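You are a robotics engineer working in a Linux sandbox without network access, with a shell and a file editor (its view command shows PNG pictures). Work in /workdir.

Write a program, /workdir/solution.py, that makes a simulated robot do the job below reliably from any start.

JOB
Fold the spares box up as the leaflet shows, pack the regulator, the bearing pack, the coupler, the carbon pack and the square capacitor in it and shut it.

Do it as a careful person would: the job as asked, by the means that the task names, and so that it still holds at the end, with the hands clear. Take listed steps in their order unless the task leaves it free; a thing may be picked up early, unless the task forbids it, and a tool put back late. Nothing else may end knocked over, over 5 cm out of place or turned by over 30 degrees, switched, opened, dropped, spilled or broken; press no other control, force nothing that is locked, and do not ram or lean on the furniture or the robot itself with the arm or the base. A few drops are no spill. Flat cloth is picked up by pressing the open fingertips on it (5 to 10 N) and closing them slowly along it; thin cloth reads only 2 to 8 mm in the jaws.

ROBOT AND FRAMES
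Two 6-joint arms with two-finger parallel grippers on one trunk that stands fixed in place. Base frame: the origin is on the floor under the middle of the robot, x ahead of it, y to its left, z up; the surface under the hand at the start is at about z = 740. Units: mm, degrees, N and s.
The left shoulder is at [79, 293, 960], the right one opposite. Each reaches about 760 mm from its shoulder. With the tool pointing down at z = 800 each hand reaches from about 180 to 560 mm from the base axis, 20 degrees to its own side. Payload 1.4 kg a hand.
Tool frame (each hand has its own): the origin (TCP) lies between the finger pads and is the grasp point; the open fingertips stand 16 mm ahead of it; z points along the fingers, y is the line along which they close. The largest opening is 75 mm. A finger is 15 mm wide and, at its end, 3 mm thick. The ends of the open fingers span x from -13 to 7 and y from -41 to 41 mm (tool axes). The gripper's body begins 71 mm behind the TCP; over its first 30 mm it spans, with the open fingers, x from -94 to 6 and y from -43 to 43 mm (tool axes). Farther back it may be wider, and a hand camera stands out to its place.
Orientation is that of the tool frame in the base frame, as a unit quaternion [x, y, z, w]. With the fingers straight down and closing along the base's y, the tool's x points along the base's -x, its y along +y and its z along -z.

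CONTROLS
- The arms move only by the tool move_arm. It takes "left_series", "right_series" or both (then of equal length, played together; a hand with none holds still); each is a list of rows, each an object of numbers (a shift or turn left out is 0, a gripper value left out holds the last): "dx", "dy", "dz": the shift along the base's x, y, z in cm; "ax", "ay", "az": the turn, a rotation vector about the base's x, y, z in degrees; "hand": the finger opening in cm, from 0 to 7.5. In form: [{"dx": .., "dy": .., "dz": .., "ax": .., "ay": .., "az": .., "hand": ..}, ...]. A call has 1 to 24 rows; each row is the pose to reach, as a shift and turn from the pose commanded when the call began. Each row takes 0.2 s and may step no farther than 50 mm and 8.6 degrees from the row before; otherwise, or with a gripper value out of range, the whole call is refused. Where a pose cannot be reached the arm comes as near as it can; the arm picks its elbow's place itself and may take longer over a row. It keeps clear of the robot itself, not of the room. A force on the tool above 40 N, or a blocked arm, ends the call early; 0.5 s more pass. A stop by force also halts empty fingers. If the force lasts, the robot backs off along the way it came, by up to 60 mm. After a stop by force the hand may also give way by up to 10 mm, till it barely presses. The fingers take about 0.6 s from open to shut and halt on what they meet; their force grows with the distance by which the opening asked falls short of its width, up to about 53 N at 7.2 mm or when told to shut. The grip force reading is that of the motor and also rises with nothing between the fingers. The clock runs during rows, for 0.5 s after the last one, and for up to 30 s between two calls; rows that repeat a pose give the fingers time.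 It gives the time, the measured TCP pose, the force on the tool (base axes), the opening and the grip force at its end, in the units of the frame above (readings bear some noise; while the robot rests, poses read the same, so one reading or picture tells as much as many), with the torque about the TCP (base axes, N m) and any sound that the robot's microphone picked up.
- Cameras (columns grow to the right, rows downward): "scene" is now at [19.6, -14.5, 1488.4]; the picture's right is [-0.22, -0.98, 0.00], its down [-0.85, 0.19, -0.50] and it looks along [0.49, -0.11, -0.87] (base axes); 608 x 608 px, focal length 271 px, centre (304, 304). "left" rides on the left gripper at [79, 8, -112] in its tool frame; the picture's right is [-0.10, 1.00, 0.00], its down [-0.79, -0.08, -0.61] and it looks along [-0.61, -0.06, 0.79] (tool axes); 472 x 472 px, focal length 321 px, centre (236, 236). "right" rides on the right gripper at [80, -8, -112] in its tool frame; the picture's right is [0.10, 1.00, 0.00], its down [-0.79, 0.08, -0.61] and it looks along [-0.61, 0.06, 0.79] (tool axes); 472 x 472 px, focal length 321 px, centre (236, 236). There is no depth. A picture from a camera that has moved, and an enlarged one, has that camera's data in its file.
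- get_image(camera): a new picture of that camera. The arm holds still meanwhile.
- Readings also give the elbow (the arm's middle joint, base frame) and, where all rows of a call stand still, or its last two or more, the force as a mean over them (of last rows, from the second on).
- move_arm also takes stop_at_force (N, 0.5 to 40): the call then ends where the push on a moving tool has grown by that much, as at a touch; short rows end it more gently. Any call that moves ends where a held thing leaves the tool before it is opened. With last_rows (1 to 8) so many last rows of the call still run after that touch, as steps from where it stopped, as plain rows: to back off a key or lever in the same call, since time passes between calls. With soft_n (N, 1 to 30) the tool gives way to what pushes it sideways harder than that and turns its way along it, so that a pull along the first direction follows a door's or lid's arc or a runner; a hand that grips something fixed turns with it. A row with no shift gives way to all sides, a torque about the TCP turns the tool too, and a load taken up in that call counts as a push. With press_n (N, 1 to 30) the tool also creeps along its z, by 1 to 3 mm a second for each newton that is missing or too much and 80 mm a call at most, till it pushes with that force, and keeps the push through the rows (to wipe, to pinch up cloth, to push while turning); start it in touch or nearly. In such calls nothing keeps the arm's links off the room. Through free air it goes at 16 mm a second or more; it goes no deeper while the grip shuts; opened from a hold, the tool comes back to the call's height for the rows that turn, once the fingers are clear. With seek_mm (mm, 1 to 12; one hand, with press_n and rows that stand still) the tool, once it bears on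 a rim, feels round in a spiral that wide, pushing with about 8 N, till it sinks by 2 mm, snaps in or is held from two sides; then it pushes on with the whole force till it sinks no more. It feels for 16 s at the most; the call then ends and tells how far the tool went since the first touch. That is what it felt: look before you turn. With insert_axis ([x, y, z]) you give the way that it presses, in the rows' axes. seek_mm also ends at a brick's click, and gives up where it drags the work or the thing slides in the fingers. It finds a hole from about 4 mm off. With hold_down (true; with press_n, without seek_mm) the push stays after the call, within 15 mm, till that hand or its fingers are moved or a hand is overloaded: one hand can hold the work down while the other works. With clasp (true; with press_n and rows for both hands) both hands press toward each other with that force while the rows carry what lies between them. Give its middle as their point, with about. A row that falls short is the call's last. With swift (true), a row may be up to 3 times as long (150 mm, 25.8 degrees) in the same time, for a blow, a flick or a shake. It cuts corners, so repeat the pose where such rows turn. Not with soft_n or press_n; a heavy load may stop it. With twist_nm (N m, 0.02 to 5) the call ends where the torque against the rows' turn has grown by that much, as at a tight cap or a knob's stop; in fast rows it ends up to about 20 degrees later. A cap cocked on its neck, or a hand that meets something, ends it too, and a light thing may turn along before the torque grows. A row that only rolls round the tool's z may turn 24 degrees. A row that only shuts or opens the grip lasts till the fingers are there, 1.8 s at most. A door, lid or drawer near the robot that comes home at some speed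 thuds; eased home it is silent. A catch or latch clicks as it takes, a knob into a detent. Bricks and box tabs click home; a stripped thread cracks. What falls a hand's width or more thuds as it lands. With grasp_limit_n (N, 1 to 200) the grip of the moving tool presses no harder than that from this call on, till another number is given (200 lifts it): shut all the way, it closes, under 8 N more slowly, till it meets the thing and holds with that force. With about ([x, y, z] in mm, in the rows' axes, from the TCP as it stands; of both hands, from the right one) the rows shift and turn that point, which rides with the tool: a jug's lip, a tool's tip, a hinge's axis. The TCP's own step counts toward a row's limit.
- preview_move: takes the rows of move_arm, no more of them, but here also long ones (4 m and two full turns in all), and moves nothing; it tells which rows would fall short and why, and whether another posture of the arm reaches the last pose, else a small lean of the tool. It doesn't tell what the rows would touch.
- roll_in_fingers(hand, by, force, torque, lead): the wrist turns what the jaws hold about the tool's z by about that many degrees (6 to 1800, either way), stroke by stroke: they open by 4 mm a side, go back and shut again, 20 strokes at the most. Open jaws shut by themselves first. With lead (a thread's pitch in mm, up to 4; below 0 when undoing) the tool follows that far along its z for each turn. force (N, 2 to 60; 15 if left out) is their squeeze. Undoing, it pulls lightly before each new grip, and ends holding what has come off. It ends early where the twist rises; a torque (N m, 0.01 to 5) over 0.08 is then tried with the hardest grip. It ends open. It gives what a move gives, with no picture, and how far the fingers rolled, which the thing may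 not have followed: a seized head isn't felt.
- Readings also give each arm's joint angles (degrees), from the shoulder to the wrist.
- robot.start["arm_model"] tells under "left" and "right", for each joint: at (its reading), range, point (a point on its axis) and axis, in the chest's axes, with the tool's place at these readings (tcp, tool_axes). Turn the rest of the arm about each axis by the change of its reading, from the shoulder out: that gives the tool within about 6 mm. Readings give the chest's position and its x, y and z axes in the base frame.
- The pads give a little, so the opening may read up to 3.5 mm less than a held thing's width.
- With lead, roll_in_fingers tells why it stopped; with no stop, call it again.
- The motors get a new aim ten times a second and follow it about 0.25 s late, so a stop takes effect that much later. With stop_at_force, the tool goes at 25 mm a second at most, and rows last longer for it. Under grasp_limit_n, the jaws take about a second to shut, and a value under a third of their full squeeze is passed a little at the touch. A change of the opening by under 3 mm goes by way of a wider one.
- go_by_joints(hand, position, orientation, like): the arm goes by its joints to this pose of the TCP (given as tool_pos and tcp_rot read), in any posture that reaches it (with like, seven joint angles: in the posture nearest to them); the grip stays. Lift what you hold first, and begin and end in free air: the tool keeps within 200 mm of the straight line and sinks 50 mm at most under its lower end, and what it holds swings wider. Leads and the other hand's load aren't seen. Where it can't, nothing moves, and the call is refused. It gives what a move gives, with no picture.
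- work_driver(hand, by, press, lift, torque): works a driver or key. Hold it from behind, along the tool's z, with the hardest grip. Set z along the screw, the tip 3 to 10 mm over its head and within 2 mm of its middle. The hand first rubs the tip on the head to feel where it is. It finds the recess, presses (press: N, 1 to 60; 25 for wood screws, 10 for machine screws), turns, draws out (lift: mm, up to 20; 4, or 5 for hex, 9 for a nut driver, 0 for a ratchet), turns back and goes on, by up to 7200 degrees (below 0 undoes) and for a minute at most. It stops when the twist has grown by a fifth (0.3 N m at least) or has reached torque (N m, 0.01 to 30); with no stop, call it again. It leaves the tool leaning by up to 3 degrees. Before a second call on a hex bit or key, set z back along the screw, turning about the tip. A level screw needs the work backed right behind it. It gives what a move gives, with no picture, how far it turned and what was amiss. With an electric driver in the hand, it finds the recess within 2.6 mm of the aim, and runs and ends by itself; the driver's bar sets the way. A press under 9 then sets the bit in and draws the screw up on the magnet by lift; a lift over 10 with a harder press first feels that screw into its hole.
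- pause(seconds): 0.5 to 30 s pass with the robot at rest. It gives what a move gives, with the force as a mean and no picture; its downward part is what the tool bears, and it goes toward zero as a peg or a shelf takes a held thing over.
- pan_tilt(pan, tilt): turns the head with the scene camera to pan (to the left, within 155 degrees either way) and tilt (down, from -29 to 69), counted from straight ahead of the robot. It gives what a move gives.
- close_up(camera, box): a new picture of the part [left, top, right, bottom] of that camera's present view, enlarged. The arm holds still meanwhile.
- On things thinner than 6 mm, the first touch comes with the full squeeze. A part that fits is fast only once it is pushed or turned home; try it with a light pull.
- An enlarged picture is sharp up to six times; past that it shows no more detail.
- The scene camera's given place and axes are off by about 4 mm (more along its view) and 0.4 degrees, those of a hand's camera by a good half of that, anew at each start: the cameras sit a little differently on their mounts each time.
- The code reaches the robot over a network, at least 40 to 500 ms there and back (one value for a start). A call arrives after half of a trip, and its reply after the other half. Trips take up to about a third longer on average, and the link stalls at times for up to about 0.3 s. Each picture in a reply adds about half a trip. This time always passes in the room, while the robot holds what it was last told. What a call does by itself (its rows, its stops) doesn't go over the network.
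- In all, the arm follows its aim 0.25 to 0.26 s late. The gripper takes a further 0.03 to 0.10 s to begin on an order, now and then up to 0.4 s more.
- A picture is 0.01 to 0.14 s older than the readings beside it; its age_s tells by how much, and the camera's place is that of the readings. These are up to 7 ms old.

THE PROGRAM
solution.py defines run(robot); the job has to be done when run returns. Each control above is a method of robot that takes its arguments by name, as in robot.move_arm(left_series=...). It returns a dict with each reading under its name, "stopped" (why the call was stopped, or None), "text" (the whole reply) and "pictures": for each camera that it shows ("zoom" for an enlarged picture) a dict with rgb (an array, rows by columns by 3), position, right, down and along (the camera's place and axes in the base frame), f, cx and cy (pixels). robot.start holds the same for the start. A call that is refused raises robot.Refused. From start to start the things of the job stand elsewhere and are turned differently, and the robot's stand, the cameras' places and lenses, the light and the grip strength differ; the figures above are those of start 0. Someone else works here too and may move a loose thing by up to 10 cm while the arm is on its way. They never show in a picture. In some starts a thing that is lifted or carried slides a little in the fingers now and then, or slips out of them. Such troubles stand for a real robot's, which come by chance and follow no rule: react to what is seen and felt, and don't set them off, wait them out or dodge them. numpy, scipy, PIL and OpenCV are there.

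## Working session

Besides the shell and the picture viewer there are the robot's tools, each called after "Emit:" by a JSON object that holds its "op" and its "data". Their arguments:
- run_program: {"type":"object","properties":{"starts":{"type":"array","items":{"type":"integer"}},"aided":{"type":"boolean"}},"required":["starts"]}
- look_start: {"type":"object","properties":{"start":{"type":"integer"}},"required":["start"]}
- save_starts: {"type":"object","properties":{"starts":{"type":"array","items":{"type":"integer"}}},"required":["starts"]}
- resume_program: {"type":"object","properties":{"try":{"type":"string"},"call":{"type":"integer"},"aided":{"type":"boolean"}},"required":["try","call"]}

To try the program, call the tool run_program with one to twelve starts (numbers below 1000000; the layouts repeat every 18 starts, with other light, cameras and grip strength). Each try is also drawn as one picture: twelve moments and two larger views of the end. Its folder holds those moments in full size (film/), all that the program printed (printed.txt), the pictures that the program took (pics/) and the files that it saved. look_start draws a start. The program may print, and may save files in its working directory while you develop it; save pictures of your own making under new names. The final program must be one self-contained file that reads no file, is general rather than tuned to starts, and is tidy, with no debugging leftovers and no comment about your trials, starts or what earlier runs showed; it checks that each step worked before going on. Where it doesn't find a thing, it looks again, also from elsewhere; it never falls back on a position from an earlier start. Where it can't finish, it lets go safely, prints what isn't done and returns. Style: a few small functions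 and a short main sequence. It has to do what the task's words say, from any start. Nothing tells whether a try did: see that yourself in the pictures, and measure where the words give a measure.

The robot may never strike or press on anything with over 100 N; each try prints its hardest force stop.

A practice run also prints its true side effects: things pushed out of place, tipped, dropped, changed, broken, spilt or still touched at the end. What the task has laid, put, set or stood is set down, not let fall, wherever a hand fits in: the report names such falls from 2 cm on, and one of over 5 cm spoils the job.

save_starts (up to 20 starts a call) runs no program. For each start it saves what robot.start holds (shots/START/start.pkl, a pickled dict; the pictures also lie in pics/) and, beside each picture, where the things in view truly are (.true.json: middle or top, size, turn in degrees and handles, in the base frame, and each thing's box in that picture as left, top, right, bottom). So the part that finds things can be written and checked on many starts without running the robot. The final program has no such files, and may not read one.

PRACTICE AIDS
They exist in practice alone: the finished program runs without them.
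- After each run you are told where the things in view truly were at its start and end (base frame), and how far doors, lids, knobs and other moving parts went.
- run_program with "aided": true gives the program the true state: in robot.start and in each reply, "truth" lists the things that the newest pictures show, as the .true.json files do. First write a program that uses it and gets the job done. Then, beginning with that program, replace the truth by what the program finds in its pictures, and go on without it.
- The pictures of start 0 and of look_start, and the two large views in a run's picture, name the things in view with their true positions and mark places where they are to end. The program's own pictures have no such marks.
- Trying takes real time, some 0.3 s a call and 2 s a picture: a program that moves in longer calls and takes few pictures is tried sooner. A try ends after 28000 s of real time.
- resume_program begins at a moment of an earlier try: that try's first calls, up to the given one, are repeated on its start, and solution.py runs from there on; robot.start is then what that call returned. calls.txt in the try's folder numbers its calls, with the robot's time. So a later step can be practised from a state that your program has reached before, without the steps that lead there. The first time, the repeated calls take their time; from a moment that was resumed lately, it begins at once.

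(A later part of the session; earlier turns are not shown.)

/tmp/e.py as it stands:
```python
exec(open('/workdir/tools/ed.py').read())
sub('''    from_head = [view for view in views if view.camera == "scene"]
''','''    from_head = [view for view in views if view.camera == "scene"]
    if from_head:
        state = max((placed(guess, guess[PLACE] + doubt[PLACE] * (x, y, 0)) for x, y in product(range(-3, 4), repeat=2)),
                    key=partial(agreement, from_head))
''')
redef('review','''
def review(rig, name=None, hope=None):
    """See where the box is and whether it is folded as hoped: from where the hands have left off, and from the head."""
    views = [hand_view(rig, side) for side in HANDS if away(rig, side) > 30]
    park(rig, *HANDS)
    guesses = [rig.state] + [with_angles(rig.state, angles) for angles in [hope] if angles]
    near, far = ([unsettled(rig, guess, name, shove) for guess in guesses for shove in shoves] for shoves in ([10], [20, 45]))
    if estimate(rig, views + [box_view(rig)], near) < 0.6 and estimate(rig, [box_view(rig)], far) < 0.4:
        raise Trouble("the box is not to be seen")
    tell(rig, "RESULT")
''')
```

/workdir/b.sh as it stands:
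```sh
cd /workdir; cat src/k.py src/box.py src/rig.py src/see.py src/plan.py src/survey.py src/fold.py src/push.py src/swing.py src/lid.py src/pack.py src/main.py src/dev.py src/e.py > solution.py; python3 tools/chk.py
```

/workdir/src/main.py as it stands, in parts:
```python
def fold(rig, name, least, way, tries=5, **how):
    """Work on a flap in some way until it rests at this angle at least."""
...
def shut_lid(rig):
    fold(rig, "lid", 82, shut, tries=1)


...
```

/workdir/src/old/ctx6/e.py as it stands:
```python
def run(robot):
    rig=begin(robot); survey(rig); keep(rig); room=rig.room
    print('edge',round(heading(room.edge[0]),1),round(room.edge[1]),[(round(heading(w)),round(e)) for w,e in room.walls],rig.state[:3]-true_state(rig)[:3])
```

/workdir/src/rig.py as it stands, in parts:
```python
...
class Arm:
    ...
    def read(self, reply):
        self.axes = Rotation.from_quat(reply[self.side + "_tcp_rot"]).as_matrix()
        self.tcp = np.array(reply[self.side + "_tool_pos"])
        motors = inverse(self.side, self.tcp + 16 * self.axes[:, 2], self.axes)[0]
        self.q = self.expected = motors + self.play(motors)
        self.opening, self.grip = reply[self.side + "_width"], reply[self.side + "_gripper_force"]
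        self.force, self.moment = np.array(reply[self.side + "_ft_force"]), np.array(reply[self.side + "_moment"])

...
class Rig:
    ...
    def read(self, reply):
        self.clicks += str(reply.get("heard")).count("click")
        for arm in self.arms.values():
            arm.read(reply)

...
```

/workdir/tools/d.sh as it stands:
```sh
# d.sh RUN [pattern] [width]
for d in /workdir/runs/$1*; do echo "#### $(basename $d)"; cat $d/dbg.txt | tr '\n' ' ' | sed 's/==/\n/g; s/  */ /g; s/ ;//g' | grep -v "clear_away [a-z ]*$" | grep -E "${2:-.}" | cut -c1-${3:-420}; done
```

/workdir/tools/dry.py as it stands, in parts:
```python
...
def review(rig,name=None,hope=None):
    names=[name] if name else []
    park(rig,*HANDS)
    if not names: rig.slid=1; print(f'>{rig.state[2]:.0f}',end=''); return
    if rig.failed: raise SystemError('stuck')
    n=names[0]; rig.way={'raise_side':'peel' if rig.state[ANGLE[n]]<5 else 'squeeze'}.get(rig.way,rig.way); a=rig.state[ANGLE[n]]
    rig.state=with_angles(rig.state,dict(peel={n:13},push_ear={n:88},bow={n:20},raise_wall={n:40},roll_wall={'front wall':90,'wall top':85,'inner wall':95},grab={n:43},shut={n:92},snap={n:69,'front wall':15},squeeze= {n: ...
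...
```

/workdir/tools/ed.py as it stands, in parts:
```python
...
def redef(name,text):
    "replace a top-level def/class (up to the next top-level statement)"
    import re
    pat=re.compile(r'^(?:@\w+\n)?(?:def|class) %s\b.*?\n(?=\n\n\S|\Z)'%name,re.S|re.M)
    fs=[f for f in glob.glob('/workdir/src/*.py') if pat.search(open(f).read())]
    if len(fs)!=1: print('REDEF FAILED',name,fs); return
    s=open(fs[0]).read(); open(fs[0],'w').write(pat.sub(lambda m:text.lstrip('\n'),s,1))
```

```bash
cd /workdir; cat src/lid.py src/pack.py src/main.py src/dev.py src/e.py
```

```text
def clamp_path(state, side, **how):
    """Take the tray by its double front wall, lean out of the lid's way with loose jaws, and leave."""
    at = stance(state, "front wall", **how)
    return ([at((-3, 90), 0, 40), at((-3, 31), 0, 40), at((-3, 31), 0, 0)],
            [at((2, 32), 0, 28, 1), at((3, 38), 16, 40, 1), at((4, 40), 32, 45, 1)],
            [at((10, 52), 32, 45, 1), at((70, 75), 25, 45, 1), at((85, 155), 0, 45, 1)])


def on_lid(wall, lid, far):
    return polar(48, wall) + polar(far, wall + lid)


def lid_path(state, side, **how):
    """Shut fingers come from behind the lid's edge, raise the back wall by it, and bring the lid over."""
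    at, walls = stance(state, "back wall", **how), np.linspace(state[ANGLE["back wall"]], 90, 6)

    def behind(wall, lid, gap=3):
        lean, short = np.interp(wall, (35, 75), (42, 26)), np.interp(lid, (10, 43), (32, 78))
        face = max(wall + lid, 98 - lean)
        tip = on_lid(wall, lid, 153) - polar(short, face) + polar(gap, face - 90)
        return at(tip, lean, 0, force=polar(1.7, face + 90))
    start = behind(walls[0], -2, 14)
    return ([drawn_back(start, 110), drawn_back(start, 0)],
            [behind(*angles) for angles in [*zip(walls, np.linspace(0, 10, 6)), (90, 20)]],
            [behind(90, 32), behind(90, 43)], [behind(90, 51), behind(90, 58)])


def backing_path(state, side, lean, whole=False, **how):
    """Shut fingers stand on the table behind the box; the whole path also leads there from the lid, and away."""
    at = stance(state, "back wall", **how)
    come = [at((-30, 115), 26, 0), at((30, 85), lean, 0), at((26, 10), lean, 0)]
    stand = [at((10, 6), lean, 0), at((10, -1), lean, 0, force=(0, -17))]
    return (come, stand, [at((18, 6), lean, 0), at((30, 90), lean, 0)]) if whole else (stand,)


def tuck_path(state, side, **how):
    """One open finger keeps the lid down, the other presses the lid flap in, and together they take it into the box."""
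    at = partial(stance(state, "front wall", **how), finger=-1)
    spot = lambda lid, far: polar(far, 90 - lid) + (-163, 50)
    return ([at((-66, 155), 0, 75), at(spot(65, 107), -2, 75, force=(0, -1))],
            [at(spot(66, 96), -3, 70, force=(-1.5, -1)), at(spot(66, 86), -3, 62, force=(-3.5, -1))],
            [at(spot(73, 86), 2, 62, force=(-3.5, -1)), at(spot(80, 86), 7, 62, force=(-3.5, -2))],
            [at(spot(81, 86), 7, 75, force=(0, -2)), at(spot(86, 86), 0, 75, force=(0, -6)), at(spot(92, 86), -5, 75, force=(0, -10))],
            [at(spot(88, 86), -5, 75), at((-82, 130), 0, 75)])


LID_PUSHES = dict(along=(-40, 0, 40), flip=(0, 180), skew=(0, 15, -15, 30, -30))
CLAMPS = dict(along=(-60, 0, 60), flip=(0, 180), skew=(0, 15, -15, 30, -30, 40, -40))


def shut_planner(rig):
    """A planner for the four parts that the two hands play in shutting the lid."""
    def planner(state):
        lift = plans(rig, state, lid_path, LID_PUSHES, NAMES)[0]
        lift = lift._replace(score=min(lift.score, rig.room.inside_edge(panel_frames(state)["floor"][1]) - 105))
        if lift.score < -5:
            return [lift]
        front = [other(lift.side)]
        clamp = plans(rig, state, clamp_path, CLAMPS, NAMES, front, swept(lift.side, lift.path(state)[1], 5))[0]
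        tuck = plans(rig, state, tuck_path, LID_PUSHES, NAMES, front)[0]
        beside = swept(tuck.side, sum(tuck.path(state)[:4], []), 15)
        return lift, clamp, tuck, plans(rig, state, backing_path, dict(LID_PUSHES, lean=(8, 16, 24)), NAMES, [lift.side], beside)[0]
    return planner


def shut(rig, name):
    lift, clamp, tuck, backing = arrange(rig, shut_planner(rig))
    front, rear = clamp.side, lift.side
    take, lean_out, leave = approach(rig, clamp)
    rig.move(front, take, 12, grip=25, rest=6)
    reach, up, over, down = approach(rig, lift)
    for side, stage, pace in ((rear, reach, 15), (rear, up, 10), (front, lean_out, 8), (rear, over, 8),
                              (front, leave[:2], 12), (rear, down, 8), (front, leave[2:], 20)):
        rig.move(side, stage, pace)
        tell(rig, "lid", side)
    ajar = with_angles(rig.state, {"back wall": 90, "lid": 55, **dict.fromkeys(EARS, 90)})
    estimate(rig, [hand_view(rig, front), box_view(rig)], [unsettled(rig, ajar, "lid", 10)])
    above, on_top = tuck.path(rig.state)[0]
    rig.move(front, [above], 15)
    estimate(rig, [hand_view(rig, front)])
    (_, on_top), *press, off = tuck.path(rig.state)
    rig.move(front, [on_top], 8)
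    come, stand, go = backing.path(rig.state, whole=True)
    rig.move(rear, come + stand, 12)
    for step in sum(press, []):
        rig.move(front, [step], 6, rest=1)
        tell(rig, "tuck", front)
    rig.robot.pause(seconds=10)
    rig.move(rear, go, 12)
    rig.move(front, off, 12)
    return {"lid": 89, "lid flap": 90}


def reach_path(state, side, part, spare, lean, turn, twist=0, tilt=0, short=0, goal=None, goals=None):
    """Jaws come down on both sides of a part, where it lies or where it is to lie."""
    axes = rot(Z, part.yaw + turn + twist) @ rot(Y, -lean) @ rot(Z, tilt) @ DOWN
    foot = part.centre - part.size[2] / 2 * Z if goals is None else goals[np.int_(goal)]
    up = max(7, part.size[2] - 16) + abs(lean) / 16 + np.abs(tilt) / 6
    tip = foot + (9 - np.asarray(short))[..., None] * axes[..., 2] * (1, 1, 0) + np.multiply.outer(up, Z)
    low = Step(tip, axes, min(75, max(part.size[:2]) + spare))
    return [raised(drawn_back(low, 45), 45), raised(drawn_back(low, 15), 30), low],


LEANS = (-15, 0, 12, 22, 30, 36)
SQUARE = dict(turn=(0, 90, 180, 270), twist=(0, -8, 8))
ANYHOW = dict(SQUARE, twist=range(-40, 41, 8), tilt=(0, -20, 20), short=(0, 5, 10))


@contextmanager
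def ignoring(rig, *names):
    """Leave parts out of the things to keep clear of."""
    parts = rig.room.parts
    rig.room.parts = {name: part for name, part in parts.items() if name not in names}
    try:
        yield parts[names[0]]
    finally:
        rig.room.parts = parts


def plan_carry(rig, state, name, goals=None):
    """The easiest plans to take a part up and to set it down level, in its berth or else at one of some places."""
    found, packing = [], goals is None
    goals, takes = (berth(state, name), SQUARE) if packing else (goals, ANYHOW)
    takes = dict(takes, turn=range(0, 360, 10), twist=[0]) if name == "coupler" else takes
    puts = dict(SQUARE if packing else dict(turn=range(0, 360, 15)), goal=range(len(goals)))
    with ignoring(rig, name) as part:
        for side, lean in product(HANDS, LEANS if packing else LEANS + (43, 48, 52, 55)):
            pick = put = plans(rig, state, partial(reach_path, part=part, lean=lean, spare=30), takes, sides=[side])[0]
            if pick.score > -15:
                how = dict(part=part._replace(yaw=state[2]), lean=lean, spare=8, tilt=pick.path.keywords.get("tilt", 0), goals=goals)
                put = plans(rig, state, partial(reach_path, **how), puts, sides=[side])[0]
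            found.append((min(pick.score, put.score, 8) - abs(lean - 15) / 8, (pick, put)))
    return max(found, key=lambda way: way[0])[1]


def aim_at(rig, name, part, pick):
    """Hover over a part until it is seen to lie still where the jaws are aimed, and tell where that is."""
    planned = part
    for tries in range(5):
        head = pick.path(rig.state, part=part)[0][0]
        rig.move(pick.side, [head], 15) if tries else travel(rig, pick.side, head)
        seen = sight_part(rig, pick.side, name, part)
        period = 90 if part.size[0] == part.size[1] else 180
        twist = (name != "coupler") * ((seen.yaw - planned.yaw + period / 2) % period - period / 2)
        if np.linalg.norm(seen.centre - planned.centre) > 30 or abs(twist) > 15:
            break
        part, moved = seen._replace(yaw=planned.yaw + twist), np.linalg.norm(seen.centre - part.centre)
        if tries and moved < 4:
            return part
    raise Trouble(f"the {name} has moved")


def sight_part(rig, side, name, part):
    found = sightings(rig, hand_view(rig, side), name, part.centre, 45)
    [note(rig, f"hand {name[:3]} {part.score:.2f}", part=(name, part)) for part in found]
    if not found or found[0].score < 0.35:
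        raise Trouble(f"the {name} is not under the hand")
    return found[0]


def carry(rig, name, pick, place):
    """Take a part up and set it down elsewhere."""
    side, arm = pick.side, rig.arms[pick.side]
    show(pick, place)
    if worst((pick, place)) < -15:
        raise Trouble(f"the {name} is out of reach")

    def holding(steps, pace, rest=0):
        rig.move(side, [step._replace(width=0) for step in steps], pace, grip=25, rest=rest)
        note(rig, f"w{arm.opening:.0f}")
        if arm.opening < 12:
            raise Trouble(f"the {name} is not in the jaws")
    with ignoring(rig, name) as part:
        high, low, down = pick.path(rig.state, part=aim_at(rig, name, part, pick))[0]
        rig.move(side, [low, down], 12)
        holding([down], 12, rest=12)
        holding([low, high], 20)
        high, low, down = place.path(rig.state)[0]
        travel(rig, side, high._replace(width=0), grip=25)
        holding([low, down, down._replace(force=-2 * Z)], 10)
        rig.move(side, [step._replace(width=arm.opening + 12) for step in [down] * 4 + [low, high]], 12)
    goal = place.path.keywords["goals"][int(place.path.keywords["goal"])]
    rig.room.parts[name] = sight_part(rig, side, name, part._replace(centre=goal + part.size[2] / 2 * Z))


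def to_box(rig, points, stops=()):
    """How far spots on the table are from the box, seen from above, where it stands and on its way through some stops."""
    stops = np.array([rig.state[PLACE]] * 2 + list(stops))
    states = [placed(rig.state, place) for place in np.unique(np.linspace(stops[:-1], stops[1:], 5).reshape(-1, 3), axis=0)]
    return np.min([cdist(points[:, :2], np.r_[on_panels(state, SPOT_PANEL, SPOTS), [state[PLACE]]][:, :2]).min(1) for state in states], 0)


def to_shoulders(spots):
    return cdist(spots, list(BASE.values()))


def free_places(rig, name):
    """The places where a part would lie clear of everything else."""
    spots, others = MAP[::5, ::5].reshape(-1, 3), [part.centre for key, part in rig.room.parts.items() if key != name]
    return spots[(rig.room.distance(spots) > 50) & (rig.room.inside_edge(spots) > 45) & rig.room.known[cells_of(spots)]
                 & (cdist(spots, others).min(1) > 72) & (to_shoulders(spots).min(1) < 700) & (to_box(rig, spots) > 50)]


def clear_away(rig, name, stops):
    """Set a part aside if it lies on the blank or in the way that the box is to take."""
    spots = np.r_[[rig.room.parts[name].centre], free_places(rig, name)]
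    worth = (np.minimum(to_box(rig, spots, stops), 65) + 2 * np.minimum(to_box(rig, spots), 65)
             - np.linalg.norm(spots - spots[0], axis=1) / 25 - np.maximum(to_shoulders(spots).min(1), 640) / 6)
    spots = spots[np.argsort(-worth)[:min(60, np.sum(worth > worth[0] + 15))]]
    for first in range(0, len(spots), 5):
        team = plan_carry(rig, rig.state, name, spots[first:first + 5])
        if worst(team) > -2:
            return carry(rig, name, *team)


def berth(state, name):
    R, t = panel_frames(state)["floor"]
    return (t + R @ (*KINDS[name].berth, CARD / 2))[None]


def pack_planner(rig):
    """A planner for reaching every part's place in the box with a hand that leans little."""
    def planner(state):
        firm = Plan(rig.room.inside_edge(panel_frames(state)["floor"][1]) - 95, None, None)
        return [firm] + [plans(rig, state, partial(reach_path, part=part._replace(yaw=state[2]), lean=22, spare=8, goals=berth(state, name)),
                               dict(SQUARE, goal=[0]), sides=[min(HANDS, key=lambda side: np.linalg.norm(BASE[side] - part.centre))])[0]
                         for name, part in rig.room.parts.items()]
    return planner


def in_box(rig, name):
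    R, t = panel_frames(rig.state)["floor"]
    return np.all(np.abs((corners_of(name, rig.room.parts[name]) - t) @ R)[:, :2] < (92, 82))


def pack(rig, name):
    """Put a part in its place in the box, or else where it can be taken up in a better way."""
    review(rig)
    if not in_box(rig, name):
        team = plan_carry(rig, rig.state, name)
        if worst(team) < -2:
            spots = free_places(rig, name)
            spots = spots[np.argsort(to_shoulders(spots).max(1) - 2 * np.minimum(to_box(rig, spots), 90))]
            team = plan_carry(rig, rig.state, name, spots[:36:3])
        carry(rig, name, *team)


def fold(rig, name, least, way, tries=5, **how):
    """Work on a flap in some way until it rests at this angle at least."""
    setbacks = 0
    while (before := flap(rig.state, name)[1]) < least:
        if not tries:
            raise Trouble(f"the {name} does not stay folded")
        stage(rig, way, name)
        try:
            hope = way(rig, name, **how)
        except Trouble as trouble:
            print(f"{name}: {trouble}")
            hope = withdraw(rig)
        review(rig, name, hope)
        tries, setbacks = tries - 1, setbacks + (flap(rig.state, name)[1] < before + 2)
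        rig.setbacks = setbacks
    rig.setbacks = 0


def handle(rig, name, way, done, tries=6):
    """Move a part in some way until that has worked, and find it anew after any mishap."""
    for _ in range(tries):
        stage(rig, way, name)
        try:
            way(rig, name)
            park(rig, *HANDS)
            if done(name):
                return
        except Trouble as trouble:
            print(trouble)
            withdraw(rig)
            park(rig, *HANDS)
            locate(rig, name)
    raise Trouble(f"the {name} could not be moved")


def clear_table(rig, stops=((380, -110, 115), (380, -110, 175))):
    for name in 2 * sorted(set(KINDS) - set(rig.packed), key=lambda name: to_box(rig, rig.room.parts[name].centre[None])):
        handle(rig, name, partial(clear_away, stops=stops), bool)


def easiest_first(rig, names, planner):
    left = list(names)
    while left:
        left.sort(key=lambda name: worst(planner(rig, name)(rig.state)))
        yield left.pop()


def raise_side(rig, name):
    return peel(rig, name) if rig.state[ANGLE[name]] < 11 else squeeze(rig, name, 152)


def fold_sides(rig):
    for name in easiest_first(rig, SIDES, peel_planner):
        fold(rig, name, 81, raise_side, tries=12)


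def fold_ears(rig):
    for name in easiest_first(rig, EARS, ear_planner):
        fold(rig, name, 80, push_ear)


def fold_front(rig):
    if rig.state[ANGLE["wall top"]] < 20:
        fold(rig, "front wall", 9, bow, peak=55)
    fold(rig, "wall top", 20, snap)
    fold(rig, "wall top", 58, squeeze, tries=6, peak=130)
    fold(rig, "front wall", 30, raise_wall)
    fold(rig, "wall top", 170, roll_wall)


def fold_lid(rig):
    fold(rig, "back wall", 16, bow, peak=70)
    for name in easiest_first(rig, WINGS + ["lid flap"], grab_planner):
        fold(rig, name, 20, grab)
    for name in WINGS:
        fold(rig, name, 91, squeeze, tries=7, peak=162)
    fold(rig, "lid flap", 58, squeeze, peak=120)


def pack_parts(rig):
    arrange(rig, pack_planner(rig))
    for name in KINDS:
        if name not in rig.packed:
            handle(rig, name, pack, partial(in_box, rig))
            rig.packed.append(name)


def shut_lid(rig):
    fold(rig, "lid", 82, shut, tries=1)


STAGES = calibrate, clear_table, fold_sides, fold_ears, fold_front, fold_lid, pack_parts, shut_lid


# ---- development only
import pickle, json, copy, time as _t
np.set_printoptions(precision=1, suppress=True, linewidth=200)
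class Spy:
    def __init__(s, robot, n=0): s.r=robot; s.n=n; s.start=robot.start; s.Refused=robot.Refused; s.T={}; s.log=open('log.jsonl','w'); s.marks=open('marks.pkl','wb'); s.note(robot.start)
    def note(s, r):
        s.fresh={t['name']:t for t in r.get('truth',[])}; s.T.update(s.fresh); s.last=r
    def __getattr__(s, name):
        def f(**k):
            s.n+=1; r=getattr(s.r,name)(**k)
            if name!='preview_move':
                s.note(r); [print('  SOUND',s.n,k,v) for k,v in r.items() if 'sound' in k or 'hear' in k]; d={a:v for a,v in r.items() if a!='pictures'}; d.update(n=s.n,call=name)
                if 'rig' in s.__dict__: d['arms']={h:{a:getattr(x,a) for a in('goal','load','told','way','friction')} for h,x in s.rig.arms.items()}; d['state']=s.rig.state
                s.log.write(json.dumps(d,default=lambda a:a.tolist())+'\n'); s.log.flush()
            return r
        return f
def short(n): return ''.join(w[0] for w in n.split())
def true_state(rig):
    T=rig.robot.T; s=rig.state.copy()
    if 'spares box' in T: b=T['spares box']; s[:3]=*b['centre'][:2],s[2]+(b['yaw']-s[2]+180)%360-180
    for n,i in ANGLE.items():
        if 'spares box '+n in T: s[i]=T['spares box '+n]['now']
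    return s
SEEN={}
def tell(rig,tag='',side=None):
    T=rig.robot.T; b=T.get('spares box',{}); x=''
    if side: a=rig.arms[side]; B=rot(Z,-rig.state[2]); I=lambda v:np.round(v).astype(int); x=f"w{a.opening:.0f} g{a.grip:.0f} F{I(-B@a.force)} at{I(B@(rig.tool(side).tip-[*rig.state[:2],TABLE]))} dp{I(B@(forward(side,a.q)[0]-forward(side,a.goal)[0]))}"
    print(f"[{rig.robot.n}] {tag} {x} box {[int(v) for v in b.get('centre',[])[:2]+[b.get('yaw',0)]]}{' tilt%d'%b['tilt'] if b.get('tilt') else ''} "+' '.join(f"{short(n[11:])}={t['now']:.0f}" for n,t in sorted(T.items()) if abs(t.get('now',0)-SEEN.get(n,0))>.9)); SEEN.update({n:t['now'] for n,t in T.items() if abs(t.get('now',0)-SEEN.get(n,0))>.9})
def mark(rig):
    d={k:v for k,v in rig.__dict__.items() if k not in('robot','arms','overview','room')}; d['parts']={k:tuple(v) for k,v in rig.room.parts.items()} if getattr(rig,'room',None) else {}
    pickle.dump((rig.robot.n,d,{h:a.__dict__ for h,a in rig.arms.items()},None),rig.robot.marks); rig.robot.marks.flush()
def begin(robot,saved=None):
    rig=Rig.__new__(Rig)
    if saved:
        import glob
        f=open(glob.glob('/workdir/runs/%s*/marks.pkl'%saved[0])[0],'rb'); M={}
        try:
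            while 1: m=pickle.load(f); M[m[0]]=m[1:]
        except EOFError: pass
        d,arms,ov=M[saved[1]]; rig.__dict__.update(d); rig.robot=Spy(robot,saved[1]); rig.arms={}
        for h in arms: rig.arms[h]=Arm.__new__(Arm); rig.arms[h].__dict__.update(arms[h]); rig.arms[h].friction=FRICTION.copy() if rig.arms[h].friction.ndim==1 else rig.arms[h].friction; rig.arms[h].grip=0
        rig.overview=View.__new__(View); rig.room=Room.__new__(Room); rig.overview.__dict__,rig.room.__dict__=pickle.load(open(glob.glob('/workdir/runs/%s*/room.pkl'%saved[0])[0],'rb')); rig.room.parts={k:Part(*v) for k,v in d['parts'].items()}; keep(rig)
    else:
        rig.__init__(Spy(robot)); rig.overview=View(rig,'scene',robot.start['pictures']['scene'])
    rig.robot.rig=rig
    return rig
_move=Rig.move
def _m(s,*a,**k):
    mark(s); r=_move(s,*a,**k); mark(s); return r
Rig.move=_m
def show(*ps): print('  plan',' | '.join(f"{p.side[0]}{p.score:.0f} "+' '.join(f'{k[:2]}={v:.0f}' for k,v in p.path.keywords.items() if isinstance(v,(float,int))) for p in ps if p.path))
def stage(rig,way,name): way=getattr(way,'func',way); mark(rig); rig.way=way.__name__; rig.name=name; print(f'\n== [{rig.robot.n}] {way.__name__} {name}',end=' ',flush=True)
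def judge(rig,share):
    if OFFLINE: return
    T=true_state(rig); d=rig.state-T; rig.offs=getattr(rig,'offs',[])+[d[:3]]; dp=d[:3]-np.median(rig.offs[-9:],0)
    bad=' '.join(f"{short(n)}{T[i]:.0f}>{rig.state[i]:.0f}" for n,i in ANGLE.items() if abs(d[i])>(12 if 'ear' in n else 6))
    if bad or share<.5 or np.abs(dp).max()>4: print(f"<{rig.robot.n} k{share:.1f} {bad}{dp.round().astype(int) if np.abs(dp).max()>4 else ''}>",end=' ')
def now(rig,name): return round(rig.robot.fresh.get('spares box '+name,{}).get('now',-1))
def keep(rig): pickle.dump((rig.overview.__dict__,dict(rig.room.__dict__,parts={})),open('room.pkl','wb')); mark(rig)
def note(rig,text,part=None):
    t=rig.robot.fresh.get(part[0]) if part and part[1] else None
    print(text,np.r_[(part[1].centre-t['centre'])[:2],(part[1].yaw-t['yaw']+45)%90-45].round().astype(int) if t else '',end='; ')
_vi=View.__init__
def _v(s,rig,camera,picture):
    _vi(s,rig,camera,picture); r=rig.robot
    if isinstance(r,Spy) and hasattr(rig,'state') and r.n and not OFFLINE:
        if 'views' not in r.__dict__: r.views=open('views.pkl','wb')
        pickle.dump(dict(n=r.n,camera=camera,pic=dict(picture,rgb=cv2.imencode('.png',np.asarray(picture['rgb']))[1]),arms={h:(a.q,a.opening) for h,a in rig.arms.items()},
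                         state=rig.state,spread=rig.spread,truth=r.fresh,way=getattr(rig,'way',''),name=getattr(rig,'name',''),tag='review' if any(f.function=='review' for f in __import__('inspect').stack(0)) else '',shift={h:a.camera_shift for h,a in rig.arms.items()},parts={k:tuple(v) for k,v in rig.room.parts.items()} if getattr(rig,'room',None) else {}),r.views); r.views.flush()
View.__init__=_v; OFFLINE=False
def run(robot):
    import traceback, contextlib
    saved=SAVED if robot.start.get('clock',9)>1 else None
    rig=begin(robot,saved); msg='DONE'
    with open('dbg.txt','w',buffering=1) as f, contextlib.redirect_stdout(f):
      try:
        if not saved: survey(rig); keep(rig)
        for g in STAGES[saved[2] if saved else 0:LAST]: g(rig)
      except Exception as e: msg='END %r %s'%(e,[(f.name,f.lineno) for f in traceback.extract_tb(e.__traceback__)][-3:]); print(msg)
    print(msg,'cpu %.0f'%_t.process_time())
GRIP=lambda s:17
SAVED=None; LAST=9
```

```bash
cd /workdir; cat tools/r.sh tools/g.sh; ls runs | tail -24
```

```text
# r.sh RUN CALL STAGE LAST [extra python] : set up a resume
d=$(ls -d /workdir/runs/$1* | head -1); c=$(python3 - <<E
import json
c=None
for l in open('$d/log.jsonl'):
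    d=json.loads(l)
    if d['n']<=$2 and d.get('clock'): c=d['clock']
print(c)
E
)
sed -i '/^SAVED/,$d' /workdir/src/e.py; echo "SAVED=('$(basename $d)',$2,$3); LAST=$4" >> /workdir/src/e.py; echo "$5" >> /workdir/src/e.py; sh /workdir/b.sh; grep "^ *$2\b" $d/calls.txt | cut -c1-80; echo clock $c
# g.sh RUN n0 n1 [width]
sh /workdir/tools/d.sh $1 . 3000 | sed -E 's/ F\[[^]]*\]//g; s/\[[0-9]+\] grab w/w/g; s/RESULT //g; s/\(the readings.*measured one//; s/ [lr][fb]e[-0-9]+>[-0-9]+//g; s/<[0-9]+ k(0.[7-9]|1.0)>//g' | awk -F'[][]' -v a=$2 -v b=$3 '$2>=a && $2<=b' | cut -c1-${4:-600}
079_start12
079_start2
079_start5
080_start0
080_start1
080_start12
080_start3
080_start5
080_start7
081_start0
081_start3
082_start0
082_start1
082_start12
082_start2
082_start5
082_start7
083_start0
083_start1
083_start12
083_start2
083_start3
083_start5
083_start7
```

```bash
cd /workdir; sh tools/g.sh 082_start12 880 1200 700; sh tools/r.sh 082_start12 911 6 9
```

```text
 [887] pack coupler plan r20 le=12 sp=30 tu=30 tw=0 | r20 le=12 sp=8 ti=0 tu=0 tw=0 go=0 hand cou 0.67 [ 0 3 11]; hand cou 0.67 [ 0 4 11]; w39 w39 w39 hand cou 0.72 [ 1 7 -4]; 
 [899] pack carbon pack plan l20 le=22 sp=30 tu=180 tw=0 | l7 le=22 sp=8 ti=0 tu=270 tw=0 go=0 hand car 0.57 [1 3 2]; hand car 0.60 [1 3 2]; w27 w27 w27 hand car 0.68 [ 2 -3 0]; hand car 0.52 [ 10 -11 0]; 
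 [911] pack square capacitor plan l17 le=43 sp=30 tu=0 tw=-24 ti=0 sh=0 | l20 le=43 sp=8 ti=0 tu=255 go=11 hand squ 0.62 [ 3 1 -2]; hand squ 0.62 [ 1 2 -2]; w20 w20 w20 hand squ 0.78 [-1 -2 0]; hand squ 0.59 [ 3 -10 0]; 
 [924] pack square capacitor plan r20 le=12 sp=30 tu=0 tw=0 | r9 le=12 sp=8 ti=0 tu=270 tw=0 go=0 hand squ 0.79 [-2 4 0]; hand squ 0.82 [-1 4 0]; w20 w20 w20 hand squ 0.42 [ -6 -31 -27]; hand squ 0.30 [ 24 -21 -9]; hand squ 0.24 [23 11 1]; 
 [939] shut lid <941 k0.2 [18 10 9]> lid: the box is not where it was [945] box [425, -75, 36] lbe=85 rs=89 wt=81 END Trouble('the lid does not stay folded') [('run', 1906), ('shut_lid', 1823), ('fold', 1734)] 
911 2142.1 s move_arm
clock 2142.1
```

```bash
cd /workdir; cat tools/ed.py; python3 - <<'E'
exec(open('tools/ed.py').read())
redef('shut_lid','''def shut_lid(rig):
    review(rig)
    fold(rig, "lid", 82, shut, tries=1)
''')
E
sh tools/r.sh 082_start12 939 7 9
```

```text
import glob
def sub(a,b):
    fs=[f for f in glob.glob('/workdir/src/*.py') if a in open(f).read()]
    if len(fs)!=1 or open(fs[0]).read().count(a)!=1: print('EDIT FAILED',fs,a[:80]); return
    s=open(fs[0]).read(); open(fs[0],'w').write(s.replace(a,b))
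def redef(name,text):
    "replace a top-level def/class (up to the next top-level statement)"
    import re
    pat=re.compile(r'^(?:@\w+\n)?(?:def|class) %s\b.*?\n(?=\n\n\S|\Z)'%name,re.S|re.M)
    fs=[f for f in glob.glob('/workdir/src/*.py') if pat.search(open(f).read())]
    if len(fs)!=1: print('REDEF FAILED',name,fs); return
    s=open(fs[0]).read(); open(fs[0],'w').write(pat.sub(lambda m:text.lstrip('\n'),s,1))
939 2217.4 s move_arm
clock 2217.4
```

Emit:
{"op": "resume_program", "data": {"try": "082_start12", "call": 939, "aided": true}}

```text
start 12: the program ran to its end; ended at 2341 s after 45 calls; force stops 0; side effects: none; picture: runs/084_start12/film.png
truly, at the start (base frame, mm): spares box middle [421.0, -156.0, 741.0], turned 153.0 degrees; regulator middle [669.0, -109.0, 756.0], turned -48.0 degrees; spares box inside top [420.0, -157.0, 743.0], turned 153.0 degrees; bearing pack middle [592.0, 174.0, 749.0], turned 11.0 degrees; coupler middle [712.0, -67.0, 750.0], turned 134.0 degrees; carbon pack middle [556.0, 54.0, 750.0], turned 9.0 degrees; square capacitor middle [629.0, 18.0, 757.0], turned -178.0 degrees; spares box back wall middle [373.0, -250.0, 741.0], turned to -0.0 degrees (shut 90.0, open 0.0); spares box left back ear middle [476.0, -302.0, 741.0], turned to 0.0 degrees (shut 90.0, open 0.0); spares box lid middle [327.0, -339.0, 741.0], turned to 0.0 degrees (shut 90.0, open 0.0); spares box right back ear middle [270.0, -197.0, 741.0], turned to 0.0 degrees (shut 90.0, open 0.0); spares box left side middle [524.0, -209.0, 741.0], turned to 0.0 degrees (shut 90.0, open 0.0); spares box right side middle [318.0, -103.0, 741.0], turned to 0.0 degrees (shut 90.0, open 0.0); spares box left lid wing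 middle [419.0, -390.0, 741.0], turned to 0.0 degrees (shut 90.0, open 0.0); spares box right lid wing middle [232.0, -294.0, 741.0], turned to 0.0 degrees (shut 90.0, open 0.0); spares box front wall middle [469.0, -62.0, 741.0], turned to -0.0 degrees (shut 90.0, open 0.0)
truly, at the end (base frame, mm): spares box middle [429.0, -83.0, 741.0], turned 14.0 degrees; yellow pole coil middle [207.0, -580.0, 755.0], turned -140.0 degrees; blue pole coil middle [152.0, -635.0, 755.0], turned -129.0 degrees; red pole coil middle [270.0, -643.0, 755.0], turned -144.0 degrees; red pole coil middle [214.0, -698.0, 755.0], turned -127.0 degrees
truly, parts that move: spares box back wall turns from 90 (shut) to 0 (open) degrees: -0 at the start, -1.6 to 90.5 on the way, 86.7 at the end; spares box left back ear turns from 90 (shut) to 0 (open) degrees: 0 at the start, -3.6 to 156.4 on the way, 89.4 at the end; spares box lid turns from 90 (shut) to 0 (open) degrees: 0 at the start, -3.3 to 85.3 on the way, 84.9 at the end; spares box right back ear turns from 90 (shut) to 0 (open) degrees: 0 at the start, -8.1 to 158.9 on the way, 89.3 at the end; spares box left side turns from 90 (shut) to 0 (open) degrees: 0 at the start, 0 to 136.3 on the way, 90 at the end; spares box right side turns from 90 (shut) to 0 (open) degrees: 0 at the start, 0 to 138.4 on the way, 88.8 at the end; spares box left lid wing turns from 90 (shut) to 0 (open) degrees: 0 at the start, 0 to 161.5 on the way, 96.1 at the end; spares box right lid wing turns from 90 (shut) to 0 (open) degrees: 0 at the start, 0 to 159.9 on the way, 94.4 at the end
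DONE cpu 18
```

```bash
cd /workdir; cat runs/084_start12/dbg.txt | cut -c1-260
```

```text
[940] RESULT  box [425, -75, 36] llw=96 l=-2 lf=68 rlw=95

== [940] shut lid [950] RESULT  box [424, -79, 16] bw=24 fw=90 iw=98 lbe=85 lfe=90 ls=90 rfe=90 rs=89 wt=81
  plan l11 al=0 fl=0 sk=0 | r19 al=60 fl=180 sk=0 | r17 al=0 fl=180 sk=0 | l17 al=40 fl=0 sk=0 le=16
[956] lid w0 g38 F[-1 -2 -4] at[ -6 265  37] dp[-5  2 -1] box [424, -79, 16] iw=100
[958] lid w0 g38 F[  7 -12   0] at[ -2  50 150] dp[-2  2 -1] box [424, -79, 16] l=19
[959] lid w46 g0 F[10 -3 -2] at[-59 -74  51] dp[ 1 -8 -2] box [432, -90, 14] iw=98 l=14
[960] lid w0 g38 F[-1 -1 -5] at[  0  31 110] dp[ 0 -2  4] box [432, -90, 14] l=35
[961] lid w45 g0 F[0 0 4] at[ -59 -130   81] dp[ 1  1 -5] box [432, -90, 14] bw=90 l=36
[962] lid w0 g38 F[  6 -10  -3] at[ 0 18 95] dp[ 0 -1  3] box [432, -90, 14] l=50
[963] lid w45 g0 F[-1  0  4] at[ -56 -137  154] dp[ 4  7 -3] box [432, -90, 14] lbe=90 rbe=90
[970] tuck w72 g0 F[14  4 -1] at[  1 -36  92] dp[ 1  6 -1] box [432, -89, 14] bw=86 l=71 lf=75
[971] tuck w62 g1 F[ 9  7 -2] at[  1 -23  89] dp[1 5 1] box [430, -84, 14] bw=85 l=74 lf=98
[972] tuck w62 g2 F[-13  -1  -2] at[ -1 -25  72] dp[-1  6 -3] box [429, -83, 14] bw=86 l=81 lf=96
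[973] tuck w62 g2 F[-8  0 -4] at[ -1 -27  63] dp[-1  7  1] box [429, -82, 14] l=85
[974] tuck w75 g0 F[-10  -4  -2] at[  0 -32  61] dp[0 9 0] box [429, -83, 14] lf=91
[975] tuck w75 g0 F[10  3 -8] at[  1 -32  64] dp[ 1 10  6] box [429, -83, 14] 
[976] tuck w75 g0 F[ 10   4 -16] at[  1 -32  65] dp[ 1 10 13] box [429, -83, 14] 
<984 k0.9 llw96>106> [984] RESULT  box [429, -83, 14] 
```

View /workdir/runs/084_start12/film.png

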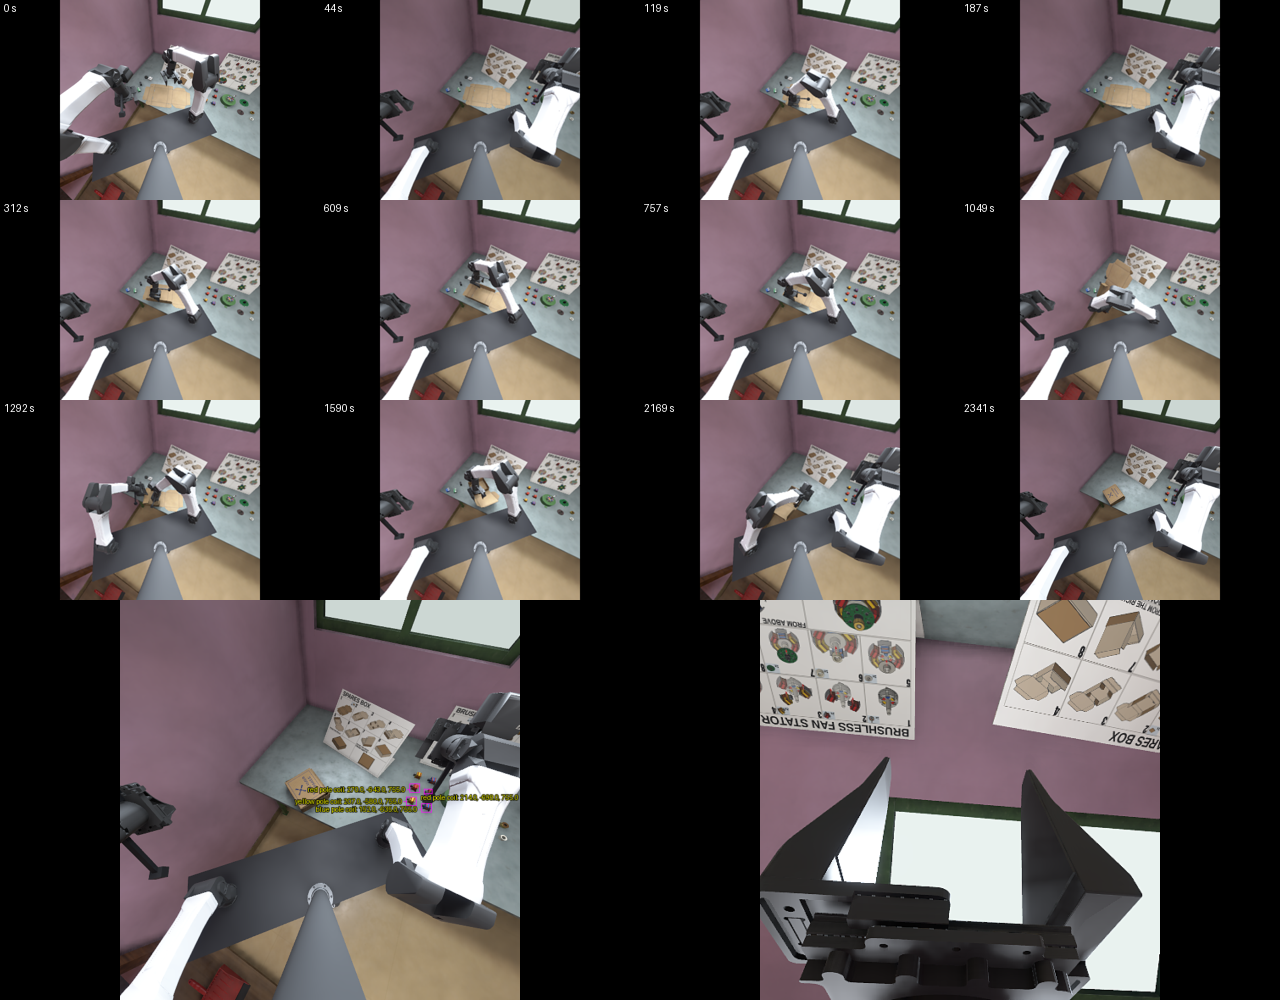

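```bash
cd /workdir; cat tools/w.py; python3 tools/w.py 084_start12 939 990 4 400; python3 - <<'E'
import json
T={}
for l in open('/workdir/runs/084_start12/log.jsonl'):
    d=json.loads(l)
    for t in d.get('truth',[]):
        if t['name'] in('regulator','bearing pack','coupler','carbon pack','square capacitor','spares box'): T[t['name']]=(d['n'],t)
import numpy as np
b=T['spares box'][1]; a=np.radians(b['yaw']); R=np.array([[np.cos(a),np.sin(a)],[-np.sin(a),np.cos(a)]])
for k,(n,t) in T.items(): print(k,n,(R@(np.array(t['centre'][:2])-b['centre'][:2])).round(),t['centre'][2],t['size'],round(t['yaw']-b['yaw']),t.get('tilt'))
E
```

```text
# w.py RUN n0 n1 [cols size] : montage of recorded views
import sys,glob,pickle,cv2,numpy as np
def views(run):
    f=open(glob.glob(f'/workdir/runs/{run}*')[0]+'/views.pkl','rb')
    try:
        while 1: yield pickle.load(f)
    except EOFError: pass
def montage(ims,cols,size,labels=()):
    ims=[cv2.resize(i,(size,size),interpolation=cv2.INTER_AREA) for i in ims]
    for i,l in zip(ims,labels): cv2.putText(i,l,(3,13),0,.45,(255,0,0),1)
    ims+=[ims[0]*0]*(-len(ims)%cols); cv2.imwrite('/workdir/view/a.png',np.vstack([np.hstack(ims[i:i+cols]) for i in range(0,len(ims),cols)])[...,::-1])
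if __name__=='__main__':
    a=sys.argv[1:]; V=[v for v in views(a[0]) if int(a[1])<=v['n']<=int(a[2])]
    montage([cv2.imdecode(v['pic']['rgb'],1) for v in V],int(a[3]),int(a[4]),[f"{v['n']} {v['camera']} {v['tag']}" for v in V])
spares box 984 [0. 0.] 741.0 [183.0, 163.0, 3.0] 0 0
regulator 984 [11. 47.] 759.0 [44.0, 44.0, 32.0] -108 0
bearing pack 979 [ 38. -47.] 752.0 [40.0, 40.0, 18.0] 0 0
coupler 984 [43.  5.] 753.0 [40.0, 40.0, 21.0] 104 0
carbon pack 984 [ 73. -34.] 753.0 [50.0, 28.0, 20.0] -93 0
square capacitor 984 [64. 41.] 760.0 [38.0, 20.0, 34.0] -80 0
```

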